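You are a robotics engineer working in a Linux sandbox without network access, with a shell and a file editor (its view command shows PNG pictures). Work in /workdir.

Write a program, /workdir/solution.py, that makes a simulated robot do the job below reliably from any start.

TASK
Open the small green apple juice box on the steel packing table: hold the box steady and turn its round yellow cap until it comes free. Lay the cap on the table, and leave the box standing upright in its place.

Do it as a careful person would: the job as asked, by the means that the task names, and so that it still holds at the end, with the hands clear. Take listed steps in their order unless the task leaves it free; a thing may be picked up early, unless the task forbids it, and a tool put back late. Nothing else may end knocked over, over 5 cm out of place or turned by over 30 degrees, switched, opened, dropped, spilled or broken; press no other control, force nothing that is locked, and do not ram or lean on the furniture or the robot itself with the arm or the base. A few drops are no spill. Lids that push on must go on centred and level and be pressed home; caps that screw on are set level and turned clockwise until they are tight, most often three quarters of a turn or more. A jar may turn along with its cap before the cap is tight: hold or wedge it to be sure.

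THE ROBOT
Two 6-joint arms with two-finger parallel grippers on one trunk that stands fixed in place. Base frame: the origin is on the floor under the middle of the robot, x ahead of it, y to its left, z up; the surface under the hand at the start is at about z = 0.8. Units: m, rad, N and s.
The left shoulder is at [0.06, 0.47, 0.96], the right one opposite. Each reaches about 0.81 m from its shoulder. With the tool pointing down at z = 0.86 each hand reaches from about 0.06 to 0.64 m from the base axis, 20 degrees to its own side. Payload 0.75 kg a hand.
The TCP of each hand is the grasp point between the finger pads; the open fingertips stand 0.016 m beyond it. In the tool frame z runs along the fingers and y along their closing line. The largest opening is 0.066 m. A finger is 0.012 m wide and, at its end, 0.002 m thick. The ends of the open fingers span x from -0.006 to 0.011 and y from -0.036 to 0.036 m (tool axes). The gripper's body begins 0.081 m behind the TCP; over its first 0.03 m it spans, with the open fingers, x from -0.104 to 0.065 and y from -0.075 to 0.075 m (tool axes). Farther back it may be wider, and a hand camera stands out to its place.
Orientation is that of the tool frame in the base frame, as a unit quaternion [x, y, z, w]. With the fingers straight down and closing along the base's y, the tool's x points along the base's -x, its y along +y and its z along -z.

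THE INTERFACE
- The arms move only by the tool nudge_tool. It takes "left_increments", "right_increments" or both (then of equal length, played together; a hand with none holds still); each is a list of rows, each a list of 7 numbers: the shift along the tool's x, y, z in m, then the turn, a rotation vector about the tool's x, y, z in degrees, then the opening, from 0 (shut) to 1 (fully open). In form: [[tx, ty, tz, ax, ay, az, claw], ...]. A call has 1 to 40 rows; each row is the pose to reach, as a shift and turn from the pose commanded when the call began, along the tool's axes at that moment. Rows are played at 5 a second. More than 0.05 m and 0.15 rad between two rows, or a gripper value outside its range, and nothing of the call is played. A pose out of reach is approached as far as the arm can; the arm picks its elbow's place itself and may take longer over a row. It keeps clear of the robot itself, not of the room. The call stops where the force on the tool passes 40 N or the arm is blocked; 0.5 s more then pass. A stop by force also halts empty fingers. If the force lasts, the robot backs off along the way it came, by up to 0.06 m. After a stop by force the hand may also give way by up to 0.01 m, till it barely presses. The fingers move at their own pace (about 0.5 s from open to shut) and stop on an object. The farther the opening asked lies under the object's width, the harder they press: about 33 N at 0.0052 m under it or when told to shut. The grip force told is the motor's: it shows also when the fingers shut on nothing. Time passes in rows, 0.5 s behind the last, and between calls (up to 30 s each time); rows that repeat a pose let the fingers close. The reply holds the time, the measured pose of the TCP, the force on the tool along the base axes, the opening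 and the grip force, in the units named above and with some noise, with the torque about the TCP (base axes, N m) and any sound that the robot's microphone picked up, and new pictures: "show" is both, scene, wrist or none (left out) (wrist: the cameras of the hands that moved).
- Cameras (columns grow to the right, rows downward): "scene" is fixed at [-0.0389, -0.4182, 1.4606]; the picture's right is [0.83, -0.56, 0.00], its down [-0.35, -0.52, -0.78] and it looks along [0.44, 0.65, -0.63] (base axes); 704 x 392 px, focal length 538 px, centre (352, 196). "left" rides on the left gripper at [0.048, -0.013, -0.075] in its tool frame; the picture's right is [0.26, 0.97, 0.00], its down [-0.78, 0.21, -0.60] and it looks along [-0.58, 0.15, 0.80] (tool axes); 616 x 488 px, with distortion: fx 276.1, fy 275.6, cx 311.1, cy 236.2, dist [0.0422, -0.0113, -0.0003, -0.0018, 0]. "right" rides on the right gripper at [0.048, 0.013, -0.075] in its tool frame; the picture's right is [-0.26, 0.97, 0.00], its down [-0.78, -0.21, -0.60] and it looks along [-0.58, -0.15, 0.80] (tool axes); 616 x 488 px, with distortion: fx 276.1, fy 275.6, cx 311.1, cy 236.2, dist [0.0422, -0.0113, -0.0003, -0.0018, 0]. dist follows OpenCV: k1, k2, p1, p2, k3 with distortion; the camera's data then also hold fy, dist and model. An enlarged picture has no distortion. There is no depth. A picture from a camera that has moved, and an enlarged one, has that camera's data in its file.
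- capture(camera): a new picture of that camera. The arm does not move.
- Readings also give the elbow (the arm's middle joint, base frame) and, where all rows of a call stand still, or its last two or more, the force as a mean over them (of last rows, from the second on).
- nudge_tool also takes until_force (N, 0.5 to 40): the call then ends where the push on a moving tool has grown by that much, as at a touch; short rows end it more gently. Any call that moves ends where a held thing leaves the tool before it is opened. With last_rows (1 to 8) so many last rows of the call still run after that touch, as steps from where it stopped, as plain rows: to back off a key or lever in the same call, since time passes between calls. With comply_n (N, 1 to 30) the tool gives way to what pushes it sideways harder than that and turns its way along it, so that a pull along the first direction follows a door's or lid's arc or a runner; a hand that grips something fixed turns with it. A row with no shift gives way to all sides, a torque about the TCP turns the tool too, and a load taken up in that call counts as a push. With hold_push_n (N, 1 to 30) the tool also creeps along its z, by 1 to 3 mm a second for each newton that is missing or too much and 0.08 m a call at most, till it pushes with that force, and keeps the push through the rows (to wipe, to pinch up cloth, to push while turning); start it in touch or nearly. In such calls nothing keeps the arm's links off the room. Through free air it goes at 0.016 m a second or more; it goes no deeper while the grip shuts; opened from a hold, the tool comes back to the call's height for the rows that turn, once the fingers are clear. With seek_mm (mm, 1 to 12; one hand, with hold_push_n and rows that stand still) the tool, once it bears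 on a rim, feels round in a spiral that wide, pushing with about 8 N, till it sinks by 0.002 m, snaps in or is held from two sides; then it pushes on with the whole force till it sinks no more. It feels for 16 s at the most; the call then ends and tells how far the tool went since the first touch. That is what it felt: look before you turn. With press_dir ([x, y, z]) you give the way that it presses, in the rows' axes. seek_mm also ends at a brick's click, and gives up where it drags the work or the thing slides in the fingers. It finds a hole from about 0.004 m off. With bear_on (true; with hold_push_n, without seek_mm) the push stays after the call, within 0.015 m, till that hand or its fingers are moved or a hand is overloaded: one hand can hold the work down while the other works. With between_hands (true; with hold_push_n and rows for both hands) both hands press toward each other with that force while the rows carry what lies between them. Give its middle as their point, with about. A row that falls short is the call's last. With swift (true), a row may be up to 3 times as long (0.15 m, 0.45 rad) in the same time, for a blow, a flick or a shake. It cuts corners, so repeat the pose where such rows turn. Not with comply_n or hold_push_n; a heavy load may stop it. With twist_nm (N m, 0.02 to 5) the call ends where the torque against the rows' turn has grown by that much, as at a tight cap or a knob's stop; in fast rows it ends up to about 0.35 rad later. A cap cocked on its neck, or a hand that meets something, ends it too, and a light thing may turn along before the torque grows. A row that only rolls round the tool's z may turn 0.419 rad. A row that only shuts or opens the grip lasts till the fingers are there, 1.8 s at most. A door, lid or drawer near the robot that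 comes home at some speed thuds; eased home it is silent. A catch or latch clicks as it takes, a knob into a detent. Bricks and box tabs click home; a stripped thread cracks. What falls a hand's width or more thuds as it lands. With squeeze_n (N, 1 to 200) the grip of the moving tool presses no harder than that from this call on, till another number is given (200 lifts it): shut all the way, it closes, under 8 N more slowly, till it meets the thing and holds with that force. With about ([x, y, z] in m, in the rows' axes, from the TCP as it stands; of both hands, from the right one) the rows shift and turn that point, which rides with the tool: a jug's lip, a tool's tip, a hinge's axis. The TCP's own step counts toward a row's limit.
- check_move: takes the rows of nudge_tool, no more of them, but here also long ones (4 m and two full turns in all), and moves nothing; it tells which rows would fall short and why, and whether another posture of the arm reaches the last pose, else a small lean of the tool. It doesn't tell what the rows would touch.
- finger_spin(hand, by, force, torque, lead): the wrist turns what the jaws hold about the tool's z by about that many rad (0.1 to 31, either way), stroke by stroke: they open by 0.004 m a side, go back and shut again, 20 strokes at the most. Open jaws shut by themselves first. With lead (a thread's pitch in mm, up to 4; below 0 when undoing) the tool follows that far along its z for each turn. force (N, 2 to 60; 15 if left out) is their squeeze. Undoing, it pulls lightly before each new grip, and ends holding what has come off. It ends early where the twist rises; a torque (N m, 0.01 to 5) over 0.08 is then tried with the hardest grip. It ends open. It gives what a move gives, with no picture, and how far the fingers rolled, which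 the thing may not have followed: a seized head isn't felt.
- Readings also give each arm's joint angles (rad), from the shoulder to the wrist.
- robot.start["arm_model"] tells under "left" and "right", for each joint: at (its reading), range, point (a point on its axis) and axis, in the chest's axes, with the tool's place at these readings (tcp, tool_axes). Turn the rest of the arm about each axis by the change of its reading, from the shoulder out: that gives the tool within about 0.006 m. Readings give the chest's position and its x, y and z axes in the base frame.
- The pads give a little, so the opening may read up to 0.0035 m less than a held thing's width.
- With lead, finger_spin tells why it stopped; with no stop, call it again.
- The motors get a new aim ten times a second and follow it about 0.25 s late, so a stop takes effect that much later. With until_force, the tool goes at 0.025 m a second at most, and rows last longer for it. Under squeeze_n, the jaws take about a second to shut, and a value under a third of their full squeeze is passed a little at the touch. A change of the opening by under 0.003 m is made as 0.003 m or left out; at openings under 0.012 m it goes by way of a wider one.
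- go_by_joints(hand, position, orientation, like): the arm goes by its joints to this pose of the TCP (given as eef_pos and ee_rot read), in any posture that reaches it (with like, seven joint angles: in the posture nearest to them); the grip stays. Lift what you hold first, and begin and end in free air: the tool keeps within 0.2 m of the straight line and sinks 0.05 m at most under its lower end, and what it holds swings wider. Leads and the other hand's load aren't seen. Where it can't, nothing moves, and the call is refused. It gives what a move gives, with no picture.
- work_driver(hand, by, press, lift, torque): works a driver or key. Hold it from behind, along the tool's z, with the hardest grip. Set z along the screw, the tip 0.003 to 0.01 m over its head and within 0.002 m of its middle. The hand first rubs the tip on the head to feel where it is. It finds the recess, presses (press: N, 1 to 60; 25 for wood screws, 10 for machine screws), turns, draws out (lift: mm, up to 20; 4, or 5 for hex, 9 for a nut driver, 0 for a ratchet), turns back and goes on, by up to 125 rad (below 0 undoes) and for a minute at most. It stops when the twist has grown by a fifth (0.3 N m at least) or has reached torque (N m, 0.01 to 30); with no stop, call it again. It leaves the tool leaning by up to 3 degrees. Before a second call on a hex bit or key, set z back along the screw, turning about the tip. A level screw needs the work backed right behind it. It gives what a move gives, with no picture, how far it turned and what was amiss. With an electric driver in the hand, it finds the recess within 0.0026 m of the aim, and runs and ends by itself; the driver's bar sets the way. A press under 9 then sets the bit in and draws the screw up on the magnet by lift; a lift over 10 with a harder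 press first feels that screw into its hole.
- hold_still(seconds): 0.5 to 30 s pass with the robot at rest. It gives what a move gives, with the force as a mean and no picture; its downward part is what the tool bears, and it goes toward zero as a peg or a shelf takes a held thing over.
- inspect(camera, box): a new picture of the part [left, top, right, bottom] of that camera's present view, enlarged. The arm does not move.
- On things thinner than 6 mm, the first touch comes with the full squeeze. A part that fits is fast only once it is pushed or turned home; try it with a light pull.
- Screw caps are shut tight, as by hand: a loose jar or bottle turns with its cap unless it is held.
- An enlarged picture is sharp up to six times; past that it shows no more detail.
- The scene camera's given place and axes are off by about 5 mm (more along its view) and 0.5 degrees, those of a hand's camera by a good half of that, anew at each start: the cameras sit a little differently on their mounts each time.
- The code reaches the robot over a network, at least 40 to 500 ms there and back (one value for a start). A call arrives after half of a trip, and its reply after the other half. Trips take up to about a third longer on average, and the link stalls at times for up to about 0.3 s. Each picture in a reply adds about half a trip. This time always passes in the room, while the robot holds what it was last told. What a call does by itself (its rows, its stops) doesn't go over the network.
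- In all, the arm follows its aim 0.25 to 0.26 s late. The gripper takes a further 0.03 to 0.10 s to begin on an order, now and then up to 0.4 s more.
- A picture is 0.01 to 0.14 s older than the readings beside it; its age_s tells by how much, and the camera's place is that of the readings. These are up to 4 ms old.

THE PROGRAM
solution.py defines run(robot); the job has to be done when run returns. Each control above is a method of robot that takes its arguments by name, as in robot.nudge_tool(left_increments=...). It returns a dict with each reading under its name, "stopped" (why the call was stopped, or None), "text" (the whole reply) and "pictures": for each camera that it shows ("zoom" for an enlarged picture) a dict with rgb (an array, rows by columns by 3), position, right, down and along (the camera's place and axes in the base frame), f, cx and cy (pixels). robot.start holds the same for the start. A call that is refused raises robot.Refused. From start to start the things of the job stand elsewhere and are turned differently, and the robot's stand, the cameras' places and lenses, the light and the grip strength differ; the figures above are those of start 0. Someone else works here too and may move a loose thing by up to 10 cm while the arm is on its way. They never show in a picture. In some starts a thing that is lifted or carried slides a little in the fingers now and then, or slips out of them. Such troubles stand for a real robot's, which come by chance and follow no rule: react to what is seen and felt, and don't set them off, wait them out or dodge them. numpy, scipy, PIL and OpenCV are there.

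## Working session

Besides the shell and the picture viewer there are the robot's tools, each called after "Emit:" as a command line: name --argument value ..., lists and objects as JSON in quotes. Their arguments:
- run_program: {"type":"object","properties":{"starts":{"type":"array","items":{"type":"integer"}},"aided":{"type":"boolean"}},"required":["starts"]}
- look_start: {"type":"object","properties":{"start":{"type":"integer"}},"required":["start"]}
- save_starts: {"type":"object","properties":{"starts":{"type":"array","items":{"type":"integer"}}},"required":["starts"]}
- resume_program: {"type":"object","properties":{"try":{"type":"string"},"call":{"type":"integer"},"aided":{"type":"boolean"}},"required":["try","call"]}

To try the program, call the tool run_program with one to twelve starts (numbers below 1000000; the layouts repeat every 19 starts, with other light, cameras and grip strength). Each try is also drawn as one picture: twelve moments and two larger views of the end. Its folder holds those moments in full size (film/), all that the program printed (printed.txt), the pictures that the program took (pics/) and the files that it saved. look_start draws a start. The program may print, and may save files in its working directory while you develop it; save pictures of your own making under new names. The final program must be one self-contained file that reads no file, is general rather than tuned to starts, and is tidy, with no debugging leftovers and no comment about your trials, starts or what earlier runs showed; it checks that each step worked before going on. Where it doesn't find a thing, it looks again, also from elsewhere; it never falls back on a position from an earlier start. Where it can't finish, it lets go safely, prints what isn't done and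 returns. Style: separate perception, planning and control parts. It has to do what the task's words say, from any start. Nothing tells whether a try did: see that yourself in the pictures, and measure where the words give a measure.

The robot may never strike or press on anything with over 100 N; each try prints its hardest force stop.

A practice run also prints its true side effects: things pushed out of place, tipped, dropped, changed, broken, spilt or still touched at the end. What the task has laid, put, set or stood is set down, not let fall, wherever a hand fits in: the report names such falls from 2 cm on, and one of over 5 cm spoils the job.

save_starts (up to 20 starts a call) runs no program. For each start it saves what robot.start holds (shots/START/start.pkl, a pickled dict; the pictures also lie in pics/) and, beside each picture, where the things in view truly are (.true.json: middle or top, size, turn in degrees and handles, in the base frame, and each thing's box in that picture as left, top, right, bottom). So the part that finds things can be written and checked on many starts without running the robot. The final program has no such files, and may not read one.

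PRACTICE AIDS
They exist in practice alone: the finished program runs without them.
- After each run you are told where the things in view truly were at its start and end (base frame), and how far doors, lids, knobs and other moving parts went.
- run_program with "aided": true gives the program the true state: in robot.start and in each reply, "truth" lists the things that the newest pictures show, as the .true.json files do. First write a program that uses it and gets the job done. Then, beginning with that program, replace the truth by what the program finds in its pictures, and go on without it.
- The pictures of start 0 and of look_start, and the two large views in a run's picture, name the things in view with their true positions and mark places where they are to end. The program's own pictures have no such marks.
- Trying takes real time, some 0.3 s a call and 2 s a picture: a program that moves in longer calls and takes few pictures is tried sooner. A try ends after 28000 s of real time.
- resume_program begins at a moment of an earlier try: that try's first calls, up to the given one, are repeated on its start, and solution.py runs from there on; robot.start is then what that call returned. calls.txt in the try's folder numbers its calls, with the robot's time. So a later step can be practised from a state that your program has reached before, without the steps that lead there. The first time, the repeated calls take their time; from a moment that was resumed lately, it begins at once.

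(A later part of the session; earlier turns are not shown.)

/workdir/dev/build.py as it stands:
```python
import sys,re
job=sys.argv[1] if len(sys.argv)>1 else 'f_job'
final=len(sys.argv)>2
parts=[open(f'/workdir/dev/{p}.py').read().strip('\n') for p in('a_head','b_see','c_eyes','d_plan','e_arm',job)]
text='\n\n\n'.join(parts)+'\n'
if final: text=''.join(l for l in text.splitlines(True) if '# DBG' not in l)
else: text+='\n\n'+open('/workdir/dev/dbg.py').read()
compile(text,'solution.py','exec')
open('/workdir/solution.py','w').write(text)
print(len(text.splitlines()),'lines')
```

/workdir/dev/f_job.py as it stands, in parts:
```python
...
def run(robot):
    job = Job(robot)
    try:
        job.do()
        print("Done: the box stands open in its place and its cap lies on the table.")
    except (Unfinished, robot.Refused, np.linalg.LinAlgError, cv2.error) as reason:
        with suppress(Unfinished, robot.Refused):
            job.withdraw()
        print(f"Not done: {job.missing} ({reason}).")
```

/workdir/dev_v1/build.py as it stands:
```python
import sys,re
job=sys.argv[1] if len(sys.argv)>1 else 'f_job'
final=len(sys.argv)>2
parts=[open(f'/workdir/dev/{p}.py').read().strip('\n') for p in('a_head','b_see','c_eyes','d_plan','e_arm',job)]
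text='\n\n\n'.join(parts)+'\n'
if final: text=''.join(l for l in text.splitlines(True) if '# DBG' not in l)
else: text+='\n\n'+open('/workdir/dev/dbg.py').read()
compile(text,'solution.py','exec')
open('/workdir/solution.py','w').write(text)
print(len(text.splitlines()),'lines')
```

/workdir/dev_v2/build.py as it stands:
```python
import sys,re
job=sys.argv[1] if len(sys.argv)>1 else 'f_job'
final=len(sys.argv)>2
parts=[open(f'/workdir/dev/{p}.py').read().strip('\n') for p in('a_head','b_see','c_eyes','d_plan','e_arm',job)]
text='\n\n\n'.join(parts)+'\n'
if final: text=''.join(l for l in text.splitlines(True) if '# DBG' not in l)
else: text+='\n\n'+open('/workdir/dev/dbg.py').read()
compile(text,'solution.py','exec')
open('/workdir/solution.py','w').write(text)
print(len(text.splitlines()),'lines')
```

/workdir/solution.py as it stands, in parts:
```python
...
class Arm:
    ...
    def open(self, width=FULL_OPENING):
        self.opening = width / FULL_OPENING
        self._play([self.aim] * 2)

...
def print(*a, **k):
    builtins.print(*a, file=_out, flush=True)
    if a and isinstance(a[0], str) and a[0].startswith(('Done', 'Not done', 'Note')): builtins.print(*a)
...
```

```bash
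cd /workdir && grep -n -i "stop\|refus" -B2 -A3 runs/020_start2/debug.txt | cut -c1-330; cat dev/t_sum.py
```

```text
1:Note: fault refuse:2
2-      TRUTH juice box [0.453, 0.08, 0.859] yaw -12.0 tilt 0 lid [0.453, 0.08, 0.916] yaw -12.0 tilt 0
3-mount left [-4.6 -0.4  6.9]
4-mount right [-2.7 -3.   1.9]
5-search scene capped True #2: mid [451.   84.5 880. ] yaw 170.8 lean [ 0.1 -0.1] match 0.93 
6-Plan(holder='right', turner='left', heading=np.float64(1.4096808773402287), shift=array([-0.,  0., -0.]))
7:refused
8-   #3 t2.1 nudge r n2  p[ 285.6  -42.6 1089. ] F[-12.8 -23.7 -15.8] M[0.29, -0.26, -0.01] w66.0 g0 q6 1.08 
9:refused
10-   #4 t2.9 nudge r n1  p[ 285.9  -41.9 1114.1] F[-12.5 -22.9 -16.6] M[0.2, -0.26, -0.05] w66.0 g0 q6 1.08 
11-   #5 t7.0 go_by r n0  p[426.7 -67.5 987. ] F[2.9 3.  4.6] M[-0.14, -0.03, -0.42] w66.0 g0 q6 1.03 
12-search scene capped True #7: mid [451.   84.5 880. ] yaw 170.5 lean [ 0.1 -0.1] match 0.94 
--
31-track left #23: mid [461.4  70.2 891.3] yaw 170.1 lean [-0.8 -0.3] match 0.99 moved [ 10.4 -14.3  11.3] deg [ 0.3 -0.8 -0.7]
32-   #24 t26.6 nudge l n16  p[458.6  71.7 972.1] F[-8.   8.1  0.3] M[-0.22, -0.12, -0.01] w46.0 g0 q6 -2.00 
33:   #25 t27.3 nudge l n1  p[455.9  73.9 959.5] F[ 8.7 -8.4  2.3] M[0.06, 0.12, 0.02] w46.0 g0 q6 -2.00 stopped in row 1 (left hand): the force on the tool passed its limit at 40 N (the readings are from after the stop); the commanded pose is now the measured one
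34:   #26 t28.3 nudge l n2  p[452.6  78.  946.9] F[ 16.7 -16.8   1.9] M[0.23, 0.33, -0.03] w46.0 g0 q6 -2.00 stopped in row 2 (left hand): the force on the tool passed its limit at 40 N (the readings are from after the stop); the commanded pose is now the measured one
35:   #27 t29.8 nudge l n2  p[449.7  78.6 956.8] F[-18.   20.1  -9.5] M[0.16, 0.28, 0.03] w46.0 g0 q6 -1.99 stopped in row 2 (left hand): the force on the tool passed its limit at 40 N (the readings are from after the stop); the commanded pose is now the measured one
36-   #28 t32.3 nudge l n10  p[415.6  86.1 987.1] F[ 22.8 -22.9   6.8] M[0.12, 0.21, -0.04] w46.0 g0 q6 -0.66 
37-   #29 t35.1 nudge l n11  p[ 373.8   95.7 1033.2] F[ 18.5 -20.    7.9] M[0.22, 0.2, -0.04] w46.0 g0 q6 0.69 
38-track left #30: mid [459.7  67.9 888.2] yaw 169.7 lean [0.  1.6] match 0.97 moved [  8.7 -16.6   8.2] deg [-1.6  0.  -1.1]
--
129-   #91 t109.4 nudge r n6  p[425.6 -68.9 937.3] F[12.   8.7 -6.8] M[-0.25, -0.06, -0.35] w66.0 g0 q6 0.83 
130-   #92 t110.6 nudge r n3  p[426.4 -71.6 988.2] F[-0.7 -1.8 -9. ] M[0.29, 0.09, 0.21] w66.0 g0 q6 1.01 
131:refused
132-   #93 t111.6 nudge r n2  p[ 426.2  -72.6 1014.7] F[-1.7 -1.7 -9.3] M[0.23, 0.17, 0.29] w66.0 g0 q6 1.11 
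133:refused
134-   #94 t112.6 nudge r n2  p[ 427.3  -71.6 1040.6] F[-2.1 -0.8 -9.2] M[0.07, 0.04, -0.04] w66.0 g0 q6 1.21 
135-   #95 t116.3 go_by r n0  p[ 288.6  -41.8 1053. ] F[-12.1 -22.8 -12.8] M[0.27, -0.27, -0.08] w66.0 g0 q6 1.08 
136-search scene capped False #97: mid [453.5  87.  880. ] yaw 171.1 lean [ 0.1 -0.1] match 0.92 
import sys,pickle,glob,re,numpy as np
for d in sorted(glob.glob('runs/%s_*'%sys.argv[1]),key=lambda x:int(x.split('start')[1])):
    try: L=pickle.load(open(d+'/log.pkl','rb'))
    except Exception as e: print(d,e); continue
    B=[];C=[]
    for n,k,r in L:
        t=[x for x in r.get('truth',[]) if x['name']=='juice box' and x['centre'][0]<.8]
        if t: B.append(t[0]['centre']+[t[0].get('yaw',0),t[0].get('tilt',0)])
    txt=open(d+'/debug.txt').read()
    F=max(np.linalg.norm(r[s+'_wrist_force']) for n,k,r in L if 'left_eef_pos' in r for s in('left','right'))
    line='%s calls %d Fmax %.0f stops %d'%(d[5:],len(L),F,txt.count('stopped in'))
    if B:
        B=np.array(B,float); line+=' box max shift %.0f lift %.0f tilt %.0f yaw %.0f'%(1e3*np.linalg.norm(B[:,:2]-B[0,:2],axis=1).max(),1e3*(B[:,2]-B[0,2]).max(),B[:,4].max(),abs((B[:,3]-B[0,3]+180)%360-180).max())
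    line+=' grips %d pulls %s'%(txt.count('cap in hand'),[[round(float(v)) for v in m] for m in re.findall(r'pull (\S+) (\S+)',txt)])
    line+=' minmatch %.2f'%min(float(m) for m in re.findall(r'match (\d\.\d+)',txt))
    print(line,'|',txt.strip().split('\n')[-1][:40])
```

```bash
cd /workdir && python3 dev/build.py f_job final && (python3 -m pyflakes solution.py 2>&1 | head; python3 -m vulture solution.py 2>&1 | head -3); awk 'length>120' solution.py | wc -l; grep -n "print\|DBG\|open(\|snap\|report" solution.py; python3 - <<'EOF'
import ast,re,collections
src=open('/workdir/solution.py').read()
t=ast.parse(src)
defs=[]
for n in ast.walk(t):
    if isinstance(n,(ast.FunctionDef,ast.ClassDef)): defs.append(n.name)
    if isinstance(n,ast.Name) and isinstance(n.ctx,ast.Store): defs.append(n.id)
    if isinstance(n,ast.Attribute) and isinstance(n.ctx,ast.Store): defs.append(n.attr)
    if isinstance(n,ast.arg): defs.append(n.arg)
    if isinstance(n,ast.alias): defs.append(n.asname or n.name)
loads=collections.Counter([n.id for n in ast.walk(t) if isinstance(n,ast.Name) and isinstance(n.ctx,ast.Load)]+[n.attr for n in ast.walk(t) if isinstance(n,ast.Attribute) and isinstance(n.ctx,ast.Load)])
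print('never loaded:',sorted({d for d in defs if not loads[d]}))
# per-function unused locals/args
for f in ast.walk(t):
    if isinstance(f,ast.FunctionDef):
        st={n.id for n in ast.walk(f) if isinstance(n,ast.Name) and isinstance(n.ctx,ast.Store)}|{a.arg for a in f.args.args}
        ld={n.id for n in ast.walk(f) if isinstance(n,ast.Name) and isinstance(n.ctx,ast.Load)}
        u=st-ld-{'_','self'}
        if u: print(f.name,u)
EOF
```

```text
1276 lines
python3.13: No module named pyflakes
python3.13: No module named vulture
0
214:        self.faces = [(level(k * np.pi / 2), self._wall(k, 0, BOX_HEIGHT / 2), self._print(k)) for k in range(4)]
233:    def _print(self, face):
958:    def open(self, width=FULL_OPENING):
1110:        holder.open()
1141:            turner.open(self.ROUND_CAP)
1147:        turner.open(self.ROUND_CAP)
1207:                arm.open(self.ROUND_CAP)
1242:        arm.open(self.ROUND_CAP)
1258:                    arm.open(self.ROUND_CAP)
1261:                    arm.open()
1272:        print("Done: the box stands open in its place and its cap lies on the table.")
1276:        print(f"Not done: {job.missing} ({reason}).")
never loaded: ['_', '__init__', 'run']
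```

```bash
cd /workdir && sed -i 's/self\._print(k)/self._label(k)/; s/def _print(self, face)/def _label(self, face)/' dev/b_see.py && sed -i 's/np.linalg.LinAlgError, cv2.error/ValueError, cv2.error/' dev/f_job.py && python3 dev/build.py f_job final && rm -rf dev_v3 && cp -r dev dev_v3 && cp solution.py dev_v3/solution_final.py && tail -12 solution.py && md5sum solution.py
```

```text
1276 lines
            raise Unfinished("a hand cannot get back")


def run(robot):
    job = Job(robot)
    try:
        job.do()
        print("Done: the box stands open in its place and its cap lies on the table.")
    except (Unfinished, robot.Refused, ValueError, cv2.error) as reason:
        with suppress(Unfinished, robot.Refused):
            job.withdraw()
        print(f"Not done: {job.missing} ({reason}).")
6f3d1f5bfe343b636863f2a6676b1e44  solution.py
```

Emit:
run_program --starts '[5000,5001,5002,5003,5004,5005,5006,5007,5008,5009,5010,5011]' --aided false

```text
start 5000: the program ran to its end; ended at 96 s after 85 calls; force stops 0; side effects: none; picture: runs/021_start5000/film.png
truly, at the start (base frame, m): juice box middle [0.424, 0.078, 0.859], turned -153.0 degrees; lid middle [0.424, 0.078, 0.916], turned -153.0 degrees; tare key middle [0.517, 0.27, 0.841], slid to -0.0 (shut 0.0, open 0.002); void slip middle [0.51, -0.07, 0.8], its own corners [[0.468, -0.01, 0.8], [0.477, -0.135, 0.8], [0.552, -0.13, 0.8], [0.543, -0.005, 0.8]], 100% lying open; marker pen middle [0.472, 0.35, 0.809], turned -90.0 degrees; rubber stamp middle [0.51, 0.17, 0.839], turned -90.0 degrees; label roll middle [0.58, -0.05, 0.838], turned -90.0 degrees; packing slip middle [0.52, 0.07, 0.8], turned -90.0 degrees; nut bag middle [0.6, -0.23, 0.815]; parcel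 scale middle [0.638, 0.35, 0.826], turned -90.0 degrees
truly, at the end (base frame, m): juice box middle [0.421, 0.087, 0.859], turned -151.0 degrees; lid middle [0.346, 0.21, 0.805], turned -90.0 degrees; tare key middle [0.517, 0.27, 0.841], slid to -0.0 (shut 0.0, open 0.002); void slip middle [0.51, -0.07, 0.8], its own corners [[0.468, -0.01, 0.8], [0.477, -0.135, 0.8], [0.552, -0.13, 0.8], [0.543, -0.005, 0.8]], 100% lying open; marker pen middle [0.472, 0.35, 0.809], turned -90.0 degrees; rubber stamp middle [0.51, 0.17, 0.839], turned -90.0 degrees; label roll middle [0.58, -0.05, 0.838], turned -90.0 degrees; packing slip middle [0.52, 0.07, 0.8], turned -90.0 degrees; nut bag middle [0.6, -0.23, 0.815]
truly, parts that move: tare key slides from 0 (shut) to 2 (open) mm: -0 at the start, -0 to -0 on the way, -0 at the end; print key slides from 0 (shut) to 2 (open) mm: -0 at the start, -0 to -0 on the way, -0 at the end; printer lid turns from 0 (shut) to 100 (open) degrees: -0 at the start, -0 to -0 on the way, -0 at the end
Done: the box stands open in its place and its cap lies on the table.

start 5001: the program ran to its end; ended at 91 s after 78 calls; force stops 0; side effects: none; picture: runs/021_start5001/film.png
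truly, at the start (base frame, m): juice box middle [0.35, 0.116, 0.859], turned -170.0 degrees; lid middle [0.35, 0.116, 0.916], turned -170.0 degrees; marker pen middle [0.472, 0.3, 0.809], turned -90.0 degrees; long parcel carton right flap middle [0.397, 0.661, 1.049], turned to 0.0 degrees (shut 90.0, open -10.0); tare key middle [0.517, 0.22, 0.841], slid to -0.0 (shut 0.0, open 0.002); void slip middle [0.51, -0.12, 0.8], its own corners [[0.468, -0.06, 0.8], [0.477, -0.185, 0.8], [0.552, -0.18, 0.8], [0.543, -0.055, 0.8]], 100% lying open; packing slip middle [0.52, 0.02, 0.8], turned -90.0 degrees; rubber stamp middle [0.51, 0.12, 0.839], turned -90.0 degrees; label roll middle [0.58, -0.1, 0.838], turned -90.0 degrees; parcel scale middle [0.638, 0.3, 0.826], turned -90.0 degrees; print key middle [0.677, 0.005, 0.89], slid to -0.0 (shut 0.0, open 0.002); long parcel carton back flap middle [0.498, 0.758, 1.048], turned to -7.0 degrees (shut 90.0, open -10.0); long parcel carton middle [0.389, 0.749, 0.901], turned -85.0 degrees
truly, at the end (base frame, m): juice box middle [0.354, 0.121, 0.859], turned -170.0 degrees; lid middle [0.353, 0.268, 0.805], turned 173.0 degrees; marker pen middle [0.472, 0.3, 0.809], turned -90.0 degrees; tare key middle [0.517, 0.22, 0.841], slid to -0.0 (shut 0.0, open 0.002); void slip middle [0.51, -0.12, 0.8], its own corners [[0.468, -0.06, 0.8], [0.477, -0.185, 0.8], [0.552, -0.18, 0.8], [0.543, -0.055, 0.8]], 100% lying open; packing slip middle [0.52, 0.02, 0.8], turned -90.0 degrees; rubber stamp middle [0.51, 0.12, 0.839], turned -90.0 degrees; label roll middle [0.58, -0.1, 0.838], turned -90.0 degrees; parcel scale middle [0.638, 0.3, 0.826], turned -90.0 degrees; print key middle [0.677, 0.005, 0.89], slid to -0.0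 (shut 0.0, open 0.002); nut bag middle [0.6, -0.28, 0.815]
truly, parts that move: long parcel carton right flap turns from 90 (shut) to -10 (open) degrees: 0 at the start, 0 to 0 on the way, 0 at the end; tare key slides from 0 (shut) to 2 (open) mm: -0 at the start, -0 to -0 on the way, -0 at the end; print key slides from 0 (shut) to 2 (open) mm: -0 at the start, -0 to -0 on the way, -0 at the end; long parcel carton back flap turns from 90 (shut) to -10 (open) degrees: -7 at the start, -7 to -7 on the way, -7 at the end; printer lid turns from 0 (shut) to 100 (open) degrees: -0 at the start, -0 to -0 on the way, -0 at the end; long parcel carton front flap turns from 90 (shut) to -10 (open) degrees: -10 at the start, -10 to -10 on the way, -10 at the end
Done: the box stands open in its place and its cap lies on the table.

start 5002: the program ran to its end; ended at 103 s after 83 calls; force stops 0; side effects: none; picture: runs/021_start5002/film.png
truly, at the start (base frame, m): juice box middle [0.398, 0.092, 0.859], turned -99.0 degrees; lid middle [0.398, 0.092, 0.916], turned -99.0 degrees; tare key middle [0.517, 0.22, 0.841], slid to -0.0 (shut 0.0, open 0.002); marker pen middle [0.472, 0.3, 0.809], turned -90.0 degrees; void slip middle [0.51, -0.12, 0.8], its own corners [[0.468, -0.06, 0.8], [0.477, -0.185, 0.8], [0.552, -0.18, 0.8], [0.543, -0.055, 0.8]], 100% lying open; rubber stamp middle [0.51, 0.12, 0.839], turned -90.0 degrees; packing slip middle [0.52, 0.02, 0.8], turned -90.0 degrees; label roll middle [0.58, -0.1, 0.838], turned -90.0 degrees; parcel scale middle [0.638, 0.3, 0.826], turned -90.0 degrees; print key middle [0.677, 0.005, 0.89], slid to -0.0 (shut 0.0, open 0.002)
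truly, at the end (base frame, m): juice box middle [0.403, 0.095, 0.859], turned -98.0 degrees; lid middle [0.348, 0.224, 0.805], turned -87.0 degrees; tare key middle [0.517, 0.22, 0.841], slid to -0.0 (shut 0.0, open 0.002); marker pen middle [0.472, 0.3, 0.809], turned -90.0 degrees; void slip middle [0.51, -0.12, 0.8], its own corners [[0.468, -0.06, 0.8], [0.477, -0.185, 0.8], [0.552, -0.18, 0.8], [0.543, -0.055, 0.8]], 100% lying open; rubber stamp middle [0.51, 0.12, 0.839], turned -90.0 degrees; packing slip middle [0.52, 0.02, 0.8], turned -90.0 degrees; label roll middle [0.58, -0.1, 0.838], turned -90.0 degrees; parcel scale middle [0.638, 0.3, 0.826], turned -90.0 degrees; print key middle [0.677, 0.005, 0.89], slid to -0.0 (shut 0.0, open 0.002)
truly, parts that move: tare key slides from 0 (shut) to 2 (open) mm: -0 at the start, -0 to -0 on the way, -0 at the end; print key slides from 0 (shut) to 2 (open) mm: -0 at the start, -0 to -0 on the way, -0 at the end; printer lid turns from 0 (shut) to 100 (open) degrees: -0 at the start, -0 to -0 on the way, -0 at the end; long parcel carton right flap turns from 90 (shut) to -10 (open) degrees: 0 at the start, 0 to 0 on the way, 0 at the end
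Done: the box stands open in its place and its cap lies on the table.

start 5003: the program ran to its end; ended at 91 s after 78 calls; force stops 0; side effects: none; picture: runs/021_start5003/film.png
truly, at the start (base frame, m): juice box middle [0.24, 0.132, 0.859], turned 85.0 degrees; tape gun roll middle [0.575, -0.54, 0.888], turned to -0.0 degrees (shut 0.0, open 360.0); tape gun roller middle [0.518, -0.54, 0.812], turned to 0.0 degrees (shut 0.0, open 360.0); tape gun middle [0.616, -0.54, 0.85], turned 0.0 degrees; lid middle [0.24, 0.132, 0.916], turned 85.0 degrees; long parcel carton right flap middle [0.397, 0.711, 1.049], turned to 0.0 degrees (shut 90.0, open -10.0); marker pen middle [0.472, 0.35, 0.809], turned -90.0 degrees; tare key middle [0.517, 0.27, 0.841], slid to -0.0 (shut 0.0, open 0.002); nut bag middle [0.6, -0.23, 0.815]; sealer timer dial middle [0.731, -0.435, 0.813], turned to 30.0 degrees (shut -90.0, open 90.0); rubber stamp middle [0.51, 0.17, 0.839], turned -90.0 degrees; sealer arm middle [0.78, -0.328, 0.917], turned to -22.0 degrees (shut -22.0, open 1.0); parcel scale middle [0.638, 0.35, 0.826], turned -90.0 degrees; bag sealer middle [0.782, -0.37, 0.841], turned -90.0 degrees
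truly, at the end (base frame, m): juice box middle [0.241, 0.135, 0.859], turned 90.0 degrees; tape gun roll middle [0.575, -0.54, 0.888], turned to -0.0 degrees (shut 0.0, open 360.0); tape gun roller middle [0.518, -0.54, 0.812], turned to 0.0 degrees (shut 0.0, open 360.0); tape gun middle [0.616, -0.54, 0.85], turned 0.0 degrees; lid middle [0.353, 0.282, 0.805], turned 89.0 degrees; marker pen middle [0.472, 0.35, 0.809], turned -90.0 degrees; tare key middle [0.517, 0.27, 0.841], slid to -0.0 (shut 0.0, open 0.002); nut bag middle [0.6, -0.23, 0.815]; sealer timer dial middle [0.731, -0.435, 0.813], turned to 30.0 degrees (shut -90.0, open 90.0); rubber stamp middle [0.51, 0.17, 0.839], turned -90.0 degrees; sealer arm middle [0.78, -0.328, 0.917], turned to -22.0 degrees (shut -22.0, open 1.0); bag sealer middle [0.782, -0.37, 0.841], turned -90.0 degrees; parcel scale middle [0.638, 0.35, 0.826], turned -90.0 degrees
truly, parts that move: tape gun roll turns from 0 (shut) to 360 (open) degrees: -0 at the start, -0 to -0 on the way, -0 at the end; tape gun roller turns from 0 (shut) to 360 (open) degrees: 0 at the start, 0 to 0 on the way, 0 at the end; long parcel carton right flap turns from 90 (shut) to -10 (open) degrees: 0 at the start, 0 to 0 on the way, 0 at the end; tare key slides from 0 (shut) to 2 (open) mm: -0 at the start, -0 to -0 on the way, -0 at the end; sealer timer dial turns from -90 (shut) to 90 (open) degrees: 30 at the start, 30 to 30 on the way, 30 at the end; sealer arm turns from -22 (shut) to 1 (open) degrees: -22 at the start, -22 to -22 on the way, -22 at the end; long parcel carton front flap turns from 90 (shut) to -10 (open) degrees: -10 at the start, -10 to -10 on the way, -10 at the end; print key slides from 0 (shut) to 2 (open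) mm: -0 at the start, -0 to -0 on the way, -0 at the end
Done: the box stands open in its place and its cap lies on the table.

start 5004: the program ran to its end; ended at 112 s after 86 calls; force stops 0; side effects: none; picture: runs/021_start5004/film.png
truly, at the start (base frame, m): juice box middle [0.382, -0.19, 0.859], turned -42.0 degrees; lid middle [0.382, -0.19, 0.916], turned -42.0 degrees; rubber stamp middle [0.51, 0.07, 0.839], turned -90.0 degrees; packing slip middle [0.52, -0.03, 0.8], turned -90.0 degrees; void slip middle [0.51, -0.17, 0.8], its own corners [[0.468, -0.11, 0.8], [0.477, -0.235, 0.8], [0.552, -0.23, 0.8], [0.543, -0.105, 0.8]], 100% lying open; tare key middle [0.517, 0.17, 0.841], slid to -0.0 (shut 0.0, open 0.002); label roll middle [0.58, -0.15, 0.838], turned -90.0 degrees; nut bag middle [0.6, -0.33, 0.815]; marker pen middle [0.472, 0.25, 0.809], turned -90.0 degrees; print key middle [0.677, -0.045, 0.89], slid to -0.0 (shut 0.0, open 0.002); tape gun roll middle [0.575, -0.64, 0.888], turned to -0.0 degrees (shut 0.0, open 360.0)
truly, at the end (base frame, m): juice box middle [0.385, -0.192, 0.859], turned -43.0 degrees; lid middle [0.35, -0.327, 0.805], turned 141.0 degrees; rubber stamp middle [0.51, 0.07, 0.839], turned -90.0 degrees; packing slip middle [0.52, -0.03, 0.8], turned -90.0 degrees; void slip middle [0.51, -0.17, 0.8], its own corners [[0.468, -0.11, 0.8], [0.477, -0.235, 0.8], [0.552, -0.23, 0.8], [0.543, -0.105, 0.8]], 100% lying open; tare key middle [0.517, 0.17, 0.841], slid to -0.0 (shut 0.0, open 0.002); label roll middle [0.58, -0.15, 0.838], turned -90.0 degrees; nut bag middle [0.6, -0.33, 0.815]; marker pen middle [0.472, 0.25, 0.809], turned -90.0 degrees; print key middle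 [0.677, -0.045, 0.89], slid to -0.0 (shut 0.0, open 0.002); tape gun roll middle [0.575, -0.64, 0.888], turned to -0.0 degrees (shut 0.0, open 360.0)
truly, parts that move: tare key slides from 0 (shut) to 2 (open) mm: -0 at the start, -0 to -0 on the way, -0 at the end; print key slides from 0 (shut) to 2 (open) mm: -0 at the start, -0 to -0 on the way, -0 at the end; tape gun roll turns from 0 (shut) to 360 (open) degrees: -0 at the start, -0 to -0 on the way, -0 at the end; printer lid turns from 0 (shut) to 100 (open) degrees: -0 at the start, -0 to -0 on the way, -0 at the end; tape gun roller turns from 0 (shut) to 360 (open) degrees: 0 at the start, 0 to 0 on the way, 0 at the end; sealer arm turns from -22 (shut) to 1 (open) degrees: -22 at the start, -22 to -22 on the way, -22 at the end; sealer timer dial turns from -90 (shut) to 90 (open) degrees: 30 at the start, 30 to 30 on the way, 30 at the end
Done: the box stands open in its place and its cap lies on the table.

start 5005: the program ran to its end; ended at 96 s after 85 calls; force stops 0; side effects: none; picture: runs/021_start5005/film.png
truly, at the start (base frame, m): juice box middle [0.241, 0.058, 0.859], turned 73.0 degrees; lid middle [0.241, 0.058, 0.916], turned 73.0 degrees; tare key middle [0.517, 0.27, 0.841], slid to -0.0 (shut 0.0, open 0.002); rubber stamp middle [0.51, 0.17, 0.839], turned -90.0 degrees; marker pen middle [0.472, 0.35, 0.809], turned -90.0 degrees; void slip middle [0.51, -0.07, 0.8], its own corners [[0.468, -0.01, 0.8], [0.477, -0.135, 0.8], [0.552, -0.13, 0.8], [0.543, -0.005, 0.8]], 100% lying open; packing slip middle [0.52, 0.07, 0.8], turned -90.0 degrees; label roll middle [0.58, -0.05, 0.838], turned -90.0 degrees; parcel scale middle [0.638, 0.35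, 0.826], turned -90.0 degrees; print key middle [0.677, 0.055, 0.89], slid to -0.0 (shut 0.0, open 0.002); nut bag middle [0.6, -0.23, 0.815]
truly, at the end (base frame, m): juice box middle [0.243, 0.061, 0.859], turned 78.0 degrees; lid middle [0.353, 0.202, 0.805], turned 79.0 degrees; tare key middle [0.517, 0.27, 0.841], slid to -0.0 (shut 0.0, open 0.002); rubber stamp middle [0.51, 0.17, 0.839], turned -90.0 degrees; marker pen middle [0.472, 0.35, 0.809], turned -90.0 degrees; void slip middle [0.51, -0.07, 0.8], its own corners [[0.468, -0.01, 0.8], [0.477, -0.135, 0.8], [0.552, -0.13, 0.8], [0.543, -0.005, 0.8]], 100% lying open; label roll middle [0.58, -0.05, 0.838], turned -90.0 degrees; packing slip middle [0.52, 0.07, 0.8], turned -90.0 degrees; parcel scale middle [0.638, 0.35, 0.826], turned -90.0 degrees; nut bag middle [0.6, -0.23, 0.815]; print key middle [0.677, 0.055, 0.89], slid to -0.0 (shut 0.0, open 0.002)
truly, parts that move: tare key slides from 0 (shut) to 2 (open) mm: -0 at the start, -0 to -0 on the way, -0 at the end; print key slides from 0 (shut) to 2 (open) mm: -0 at the start, -0 to -0 on the way, -0 at the end; printer lid turns from 0 (shut) to 100 (open) degrees: -0 at the start, -0 to -0 on the way, -0 at the end
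Done: the box stands open in its place and its cap lies on the table.

start 5006: the program ran to its end; ended at 97 s after 88 calls; force stops 0; side effects: none; picture: runs/021_start5006/film.png
truly, at the start (base frame, m): juice box middle [0.371, -0.053, 0.859], turned 110.0 degrees; lid middle [0.371, -0.053, 0.916], turned 110.0 degrees; rubber stamp middle [0.51, 0.17, 0.839], turned -90.0 degrees; tare key middle [0.517, 0.27, 0.841], slid to -0.0 (shut 0.0, open 0.002); packing slip middle [0.52, 0.07, 0.8], turned -90.0 degrees; marker pen middle [0.472, 0.35, 0.809], turned -90.0 degrees; void slip middle [0.51, -0.07, 0.8], its own corners [[0.468, -0.01, 0.8], [0.477, -0.135, 0.8], [0.552, -0.13, 0.8], [0.543, -0.005, 0.8]], 100% lying open; label roll middle [0.58, -0.05, 0.838], turned -90.0 degrees; print key middle [0.677, 0.055, 0.89], slid to -0.0 (shut 0.0, open 0.002); nut bag middle [0.6, -0.23, 0.815]; label printer middle [0.727, 0.09, 0.844], turned -90.0 degrees; parcel scale middle [0.638, 0.35, 0.826], turned -90.0 degrees; printer lid middle [0.763, 0.09, 0.903], turned to -0.0 degrees (shut 0.0, open 100.0)
truly, at the end (base frame, m): juice box middle [0.374, -0.057, 0.859], turned 108.0 degrees; rubber stamp middle [0.51, 0.17, 0.839], turned -90.0 degrees; packing slip middle [0.52, 0.07, 0.8], turned -90.0 degrees; lid middle [0.351, -0.189, 0.805], turned -35.0 degrees; marker pen middle [0.472, 0.35, 0.809], turned -90.0 degrees; void slip middle [0.51, -0.07, 0.8], its own corners [[0.468, -0.01, 0.8], [0.477, -0.135, 0.8], [0.552, -0.13, 0.8], [0.543, -0.005, 0.8]], 100% lying open; label roll middle [0.58, -0.05, 0.838], turned -90.0 degrees; nut bag middle [0.6, -0.23, 0.815]; label printer middle [0.727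, 0.09, 0.844], turned -90.0 degrees; parcel scale middle [0.638, 0.35, 0.826], turned -90.0 degrees; printer lid middle [0.763, 0.09, 0.903], turned to -0.0 degrees (shut 0.0, open 100.0)
truly, parts that move: tare key slides from 0 (shut) to 2 (open) mm: -0 at the start, -0 to -0 on the way, -0 at the end; print key slides from 0 (shut) to 2 (open) mm: -0 at the start, -0 to -0 on the way, -0 at the end; printer lid turns from 0 (shut) to 100 (open) degrees: -0 at the start, -0 to -0 on the way, -0 at the end
Done: the box stands open in its place and its cap lies on the table.

start 5007: the program ran to its end; ended at 105 s after 84 calls; force stops 0; side effects: none; picture: runs/021_start5007/film.png
truly, at the start (base frame, m): juice box middle [0.424, 0.099, 0.859], turned -36.0 degrees; lid middle [0.424, 0.099, 0.916], turned -36.0 degrees; tare key middle [0.567, 0.22, 0.841], slid to -0.0 (shut 0.0, open 0.002); marker pen middle [0.522, 0.3, 0.809], turned -90.0 degrees; rubber stamp middle [0.56, 0.12, 0.839], turned -90.0 degrees; parcel scale middle [0.688, 0.3, 0.826], turned -90.0 degrees; packing slip middle [0.57, 0.02, 0.8], turned -90.0 degrees; void slip middle [0.56, -0.12, 0.8], its own corners [[0.518, -0.06, 0.8], [0.527, -0.185, 0.8], [0.602, -0.18, 0.8], [0.593, -0.055, 0.8]], 100% lying open; long parcel carton right flap middle [0.447, 0.661, 1.049], turned to 0.0 degrees (shut 90.0, open -10.0); label roll middle [0.63, -0.1, 0.838], turned -90.0 degrees; print key middle [0.727, 0.005, 0.89], slid to -0.0 (shut 0.0, open 0.002)
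truly, at the end (base frame, m): juice box middle [0.426, 0.102, 0.859], turned -36.0 degrees; lid middle [0.389, 0.249, 0.805], turned -10.0 degrees; tare key middle [0.567, 0.22, 0.841], slid to -0.0 (shut 0.0, open 0.002); marker pen middle [0.522, 0.3, 0.809], turned -90.0 degrees; rubber stamp middle [0.56, 0.12, 0.839], turned -90.0 degrees; parcel scale middle [0.688, 0.3, 0.826], turned -90.0 degrees; packing slip middle [0.57, 0.02, 0.8], turned -90.0 degrees; void slip middle [0.56, -0.12, 0.8], its own corners [[0.518, -0.06, 0.8], [0.527, -0.185, 0.8], [0.602, -0.18, 0.8], [0.593, -0.055, 0.8]], 100% lying open; long parcel carton right flap middle [0.447, 0.661, 1.049], turned to 0.0 degrees (shut 90.0, open -10.0); label roll middle [0.63, -0.1, 0.838], turned -90.0 degrees; print key middle [0.727, 0.005, 0.89], slid to -0.0 (shut 0.0, open 0.002)
truly, parts that move: tare key slides from 0 (shut) to 2 (open) mm: -0 at the start, -0 to -0 on the way, -0 at the end; long parcel carton right flap turns from 90 (shut) to -10 (open) degrees: 0 at the start, 0 to 0 on the way, 0 at the end; print key slides from 0 (shut) to 2 (open) mm: -0 at the start, -0 to -0 on the way, -0 at the end; printer lid turns from 0 (shut) to 100 (open) degrees: -0 at the start, -0 to -0 on the way, -0 at the end
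Done: the box stands open in its place and its cap lies on the table.

start 5008: the program ran to its end; ended at 100 s after 79 calls; force stops 0; side effects: none; picture: runs/021_start5008/film.png
truly, at the start (base frame, m): juice box middle [0.429, -0.131, 0.859], turned -53.0 degrees; lid middle [0.429, -0.131, 0.916], turned -53.0 degrees; rubber stamp middle [0.51, 0.07, 0.839], turned -90.0 degrees; packing slip middle [0.52, -0.03, 0.8], turned -90.0 degrees; tare key middle [0.517, 0.17, 0.841], slid to -0.0 (shut 0.0, open 0.002); void slip middle [0.51, -0.17, 0.8], its own corners [[0.468, -0.11, 0.8], [0.477, -0.235, 0.8], [0.552, -0.23, 0.8], [0.543, -0.105, 0.8]], 100% lying open; marker pen middle [0.472, 0.25, 0.809], turned -90.0 degrees; label roll middle [0.58, -0.15, 0.838], turned -90.0 degrees; nut bag middle [0.6, -0.33, 0.815]; print key middle [0.677, -0.045, 0.89], slid to -0.0 (shut 0.0, open 0.002)
truly, at the end (base frame, m): juice box middle [0.433, -0.134, 0.859], turned -53.0 degrees; rubber stamp middle [0.51, 0.07, 0.839], turned -90.0 degrees; lid middle [0.352, -0.269, 0.805], turned 151.0 degrees; packing slip middle [0.52, -0.03, 0.8], turned -90.0 degrees; void slip middle [0.51, -0.17, 0.8], its own corners [[0.468, -0.11, 0.8], [0.477, -0.235, 0.8], [0.552, -0.23, 0.8], [0.543, -0.105, 0.8]], 100% lying open; marker pen middle [0.472, 0.25, 0.809], turned -90.0 degrees; label roll middle [0.58, -0.15, 0.838], turned -90.0 degrees; print key middle [0.677, -0.045, 0.89], slid to -0.0 (shut 0.0, open 0.002); nut bag middle [0.6, -0.33, 0.815]
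truly, parts that move: tare key slides from 0 (shut) to 2 (open) mm: -0 at the start, -0 to -0 on the way, -0 at the end; print key slides from 0 (shut) to 2 (open) mm: -0 at the start, -0 to -0 on the way, -0 at the end; printer lid turns from 0 (shut) to 100 (open) degrees: -0 at the start, -0 to -0 on the way, -0 at the end; sealer arm turns from -22 (shut) to 1 (open) degrees: -22 at the start, -22 to -22 on the way, -22 at the end; tape gun roller turns from 0 (shut) to 360 (open) degrees: 0 at the start, 0 to 0 on the way, 0 at the end; tape gun roll turns from 0 (shut) to 360 (open) degrees: -0 at the start, -0 to -0 on the way, -0 at the end
Done: the box stands open in its place and its cap lies on the table.

start 5009: the program ran to its end; ended at 107 s after 89 calls; force stops 0; side effects: none; picture: runs/021_start5009/film.png
truly, at the start (base frame, m): juice box middle [0.391, 0.129, 0.859], turned 70.0 degrees; lid middle [0.391, 0.129, 0.916], turned 70.0 degrees; void slip middle [0.51, -0.07, 0.8], its own corners [[0.468, -0.01, 0.8], [0.477, -0.135, 0.8], [0.552, -0.13, 0.8], [0.543, -0.005, 0.8]], 100% lying open; marker pen middle [0.472, 0.35, 0.809], turned -90.0 degrees; tare key middle [0.517, 0.27, 0.841], slid to -0.0 (shut 0.0, open 0.002); label roll middle [0.58, -0.05, 0.838], turned -90.0 degrees; packing slip middle [0.52, 0.07, 0.8], turned -90.0 degrees; rubber stamp middle [0.51, 0.17, 0.839], turned -90.0 degrees; print key middle [0.677, 0.055, 0.89], slid to -0.0 (shut 0.0, open 0.002); nut bag middle [0.6, -0.23, 0.815]; parcel scale middle [0.638, 0.35, 0.826], turned -90.0 degrees; ink pad middle [0.715, -0.085, 0.808], turned -90.0 degrees; label printer middle [0.727, 0.09, 0.844], turned -90.0 degrees
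truly, at the end (base frame, m): juice box middle [0.393, 0.131, 0.859], turned 75.0 degrees; void slip middle [0.51, -0.07, 0.8], its own corners [[0.468, -0.01, 0.8], [0.477, -0.135, 0.8], [0.552, -0.13, 0.8], [0.543, -0.005, 0.8]], 100% lying open; lid middle [0.349, 0.261, 0.805], turned 86.0 degrees; marker pen middle [0.472, 0.35, 0.809], turned -90.0 degrees; label roll middle [0.58, -0.05, 0.838], turned -90.0 degrees; tare key middle [0.517, 0.27, 0.841], slid to -0.0 (shut 0.0, open 0.002); packing slip middle [0.52, 0.07, 0.8], turned -90.0 degrees; nut bag middle [0.6, -0.23, 0.815]; print key middle [0.677, 0.055, 0.89], slid to -0.0 (shut 0.0, open 0.002); parcel scale middle [0.638, 0.35, 0.826], turned -90.0 degrees; ink pad middle [0.715, -0.085, 0.808], turned -90.0 degrees; label printer middle [0.727, 0.09, 0.844], turned -90.0 degrees
truly, parts that move: tare key slides from 0 (shut) to 2 (open) mm: -0 at the start, -0 to -0 on the way, -0 at the end; print key slides from 0 (shut) to 2 (open) mm: -0 at the start, -0 to -0 on the way, -0 at the end; printer lid turns from 0 (shut) to 100 (open) degrees: -0 at the start, -0 to -0 on the way, -0 at the end; long parcel carton right flap turns from 90 (shut) to -10 (open) degrees: 0 at the start, 0 to 0 on the way, 0 at the end; long parcel carton front flap turns from 90 (shut) to -10 (open) degrees: -10 at the start, -10 to -10 on the way, -10 at the end
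Done: the box stands open in its place and its cap lies on the table.

start 5010: the program ran to its end; ended at 114 s after 82 calls; force stops 0; side effects: none; picture: runs/021_start5010/film.png
truly, at the start (base frame, m): juice box middle [0.338, -0.115, 0.859], turned -137.0 degrees; lid middle [0.338, -0.115, 0.916], turned -137.0 degrees; rubber stamp middle [0.51, 0.07, 0.839], turned -90.0 degrees; packing slip middle [0.52, -0.03, 0.8], turned -90.0 degrees; tare key middle [0.517, 0.17, 0.841], slid to -0.0 (shut 0.0, open 0.002); void slip middle [0.51, -0.17, 0.8], its own corners [[0.468, -0.11, 0.8], [0.477, -0.235, 0.8], [0.552, -0.23, 0.8], [0.543, -0.105, 0.8]], 100% lying open; label roll middle [0.58, -0.15, 0.838], turned -90.0 degrees; marker pen middle [0.472, 0.25, 0.809], turned -90.0 degrees; print key middle [0.677, -0.045, 0.89], slid to -0.0 (shut 0.0, open 0.002); nut bag middle [0.6, -0.33, 0.815]; tape gun roll middle [0.575, -0.64, 0.888], turned to -0.0 degrees (shut 0.0, open 360.0); label printer middle [0.727, -0.01, 0.844], turned -90.0 degrees; tape gun roller middle [0.518, -0.64, 0.812], turned to 0.0 degrees (shut 0.0, open 360.0); parcel scale middle [0.638, 0.25, 0.826], turned -90.0 degrees; printer lid middle [0.763, -0.01, 0.903], turned to -0.0 degrees (shut 0.0, open 100.0); sealer arm middle [0.78, -0.428, 0.917], turned to -22.0 degrees (shut -22.0, open 1.0)
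truly, at the end (base frame, m): juice box middle [0.34, -0.119, 0.859], turned -139.0 degrees; rubber stamp middle [0.51, 0.07, 0.839], turned -90.0 degrees; packing slip middle [0.52, -0.03, 0.8], turned -90.0 degrees; void slip middle [0.51, -0.17, 0.8], its own corners [[0.468, -0.11, 0.8], [0.477, -0.235, 0.8], [0.552, -0.23, 0.8], [0.543, -0.105, 0.8]], 100% lying open; lid middle [0.39, -0.271, 0.805], turned 55.0 degrees; label roll middle [0.58, -0.15, 0.838], turned -90.0 degrees; print key middle [0.677, -0.045, 0.89], slid to -0.0 (shut 0.0, open 0.002); nut bag middle [0.6, -0.33, 0.815]; tape gun roll middle [0.575, -0.64, 0.888], turned to -0.0 degrees (shut 0.0, open 360.0); label printer middle [0.727, -0.01, 0.844], turned -90.0 degrees; tape gun roller middle [0.518, -0.64, 0.812], turned to 0.0 degrees (shut 0.0, open 360.0); printer lid middle [0.763, -0.01, 0.903], turned to -0.0 degrees (shut 0.0, open 100.0); sealer arm middle [0.78, -0.428, 0.917], turned to -22.0 degrees (shut -22.0, open 1.0); label roll middle [0.762, -0.01, 0.847], turned -90.0 degrees; ink pad middle [0.715, -0.185, 0.808], turned -90.0 degrees; tape gun middle [0.616, -0.64, 0.85], turned 0.0 degrees
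truly, parts that move: tare key slides from 0 (shut) to 2 (open) mm: -0 at the start, -0 to -0 on the way, -0 at the end; print key slides from 0 (shut) to 2 (open) mm: -0 at the start, -0 to -0 on the way, -0 at the end; tape gun roll turns from 0 (shut) to 360 (open) degrees: -0 at the start, -0 to -0 on the way, -0 at the end; tape gun roller turns from 0 (shut) to 360 (open) degrees: 0 at the start, 0 to 0 on the way, 0 at the end; printer lid turns from 0 (shut) to 100 (open) degrees: -0 at the start, -0 to -0 on the way, -0 at the end; sealer arm turns from -22 (shut) to 1 (open) degrees: -22 at the start, -22 to -22 on the way, -22 at the end; sealer timer dial turns from -90 (shut) to 90 (open) degrees: 30 at the start, 30 to 30 on the way, 30 at the end
Done: the box stands open in its place and its cap lies on the table.

start 5011: the program ran to its end; ended at 125 s after 95 calls; force stops 0; side effects: none; picture: runs/021_start5011/film.png
truly, at the start (base frame, m): juice box middle [0.37, -0.074, 0.859], turned -5.0 degrees; lid middle [0.37, -0.074, 0.916], turned -5.0 degrees; void slip middle [0.51, -0.17, 0.8], its own corners [[0.468, -0.11, 0.8], [0.477, -0.235, 0.8], [0.552, -0.23, 0.8], [0.543, -0.105, 0.8]], 100% lying open; nut bag middle [0.6, -0.33, 0.815]; label roll middle [0.58, -0.15, 0.838], turned -90.0 degrees; rubber stamp middle [0.51, 0.07, 0.839], turned -90.0 degrees; tare key middle [0.517, 0.17, 0.841], slid to -0.0 (shut 0.0, open 0.002); packing slip middle [0.52, -0.03, 0.8], turned -90.0 degrees; marker pen middle [0.472, 0.25, 0.809], turned -90.0 degrees; ink pad middle [0.715, -0.185, 0.808], turned -90.0 degrees; print key middle [0.677, -0.045, 0.89], slid to -0.0 (shut 0.0, open 0.002); sealer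 arm middle [0.78, -0.428, 0.917], turned to -22.0 degrees (shut -22.0, open 1.0); tape gun roll middle [0.575, -0.64, 0.888], turned to -0.0 degrees (shut 0.0, open 360.0); tape gun roller middle [0.518, -0.64, 0.812], turned to 0.0 degrees (shut 0.0, open 360.0)
truly, at the end (base frame, m): juice box middle [0.374, -0.077, 0.859], turned -4.0 degrees; lid middle [0.386, -0.206, 0.805], turned -117.0 degrees; void slip middle [0.51, -0.17, 0.8], its own corners [[0.468, -0.11, 0.8], [0.477, -0.235, 0.8], [0.552, -0.23, 0.8], [0.543, -0.105, 0.8]], 100% lying open; nut bag middle [0.6, -0.33, 0.815]; label roll middle [0.58, -0.15, 0.838], turned -90.0 degrees; rubber stamp middle [0.51, 0.07, 0.839], turned -90.0 degrees; tare key middle [0.517, 0.17, 0.841], slid to -0.0 (shut 0.0, open 0.002); packing slip middle [0.52, -0.03, 0.8], turned -90.0 degrees; marker pen middle [0.472, 0.25, 0.809], turned -90.0 degrees; ink pad middle [0.715, -0.185, 0.808], turned -90.0 degrees; print key middle [0.677, -0.045, 0.89], slid to -0.0 (shut 0.0, open 0.002); sealer arm middle [0.78, -0.428, 0.917], turned to -22.0 degrees (shut -22.0, open 1.0); tape gun roll middle [0.575, -0.64, 0.888], turned to -0.0 degrees (shut 0.0, open 360.0); tape gun roller middle [0.518, -0.64, 0.812], turned to 0.0 degrees (shut 0.0, open 360.0)
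truly, parts that move: tare key slides from 0 (shut) to 2 (open) mm: -0 at the start, -0 to -0 on the way, -0 at the end; print key slides from 0 (shut) to 2 (open) mm: -0 at the start, -0 to -0 on the way, -0 at the end; sealer arm turns from -22 (shut) to 1 (open) degrees: -22 at the start, -22 to -22 on the way, -22 at the end; tape gun roll turns from 0 (shut) to 360 (open) degrees: -0 at the start, -0 to -0 on the way, -0 at the end; tape gun roller turns from 0 (shut) to 360 (open) degrees: 0 at the start, 0 to 0 on the way, 0 at the end; printer lid turns from 0 (shut) to 100 (open) degrees: -0 at the start, -0 to -0 on the way, -0 at the end
Done: the box stands open in its place and its cap lies on the table.
```

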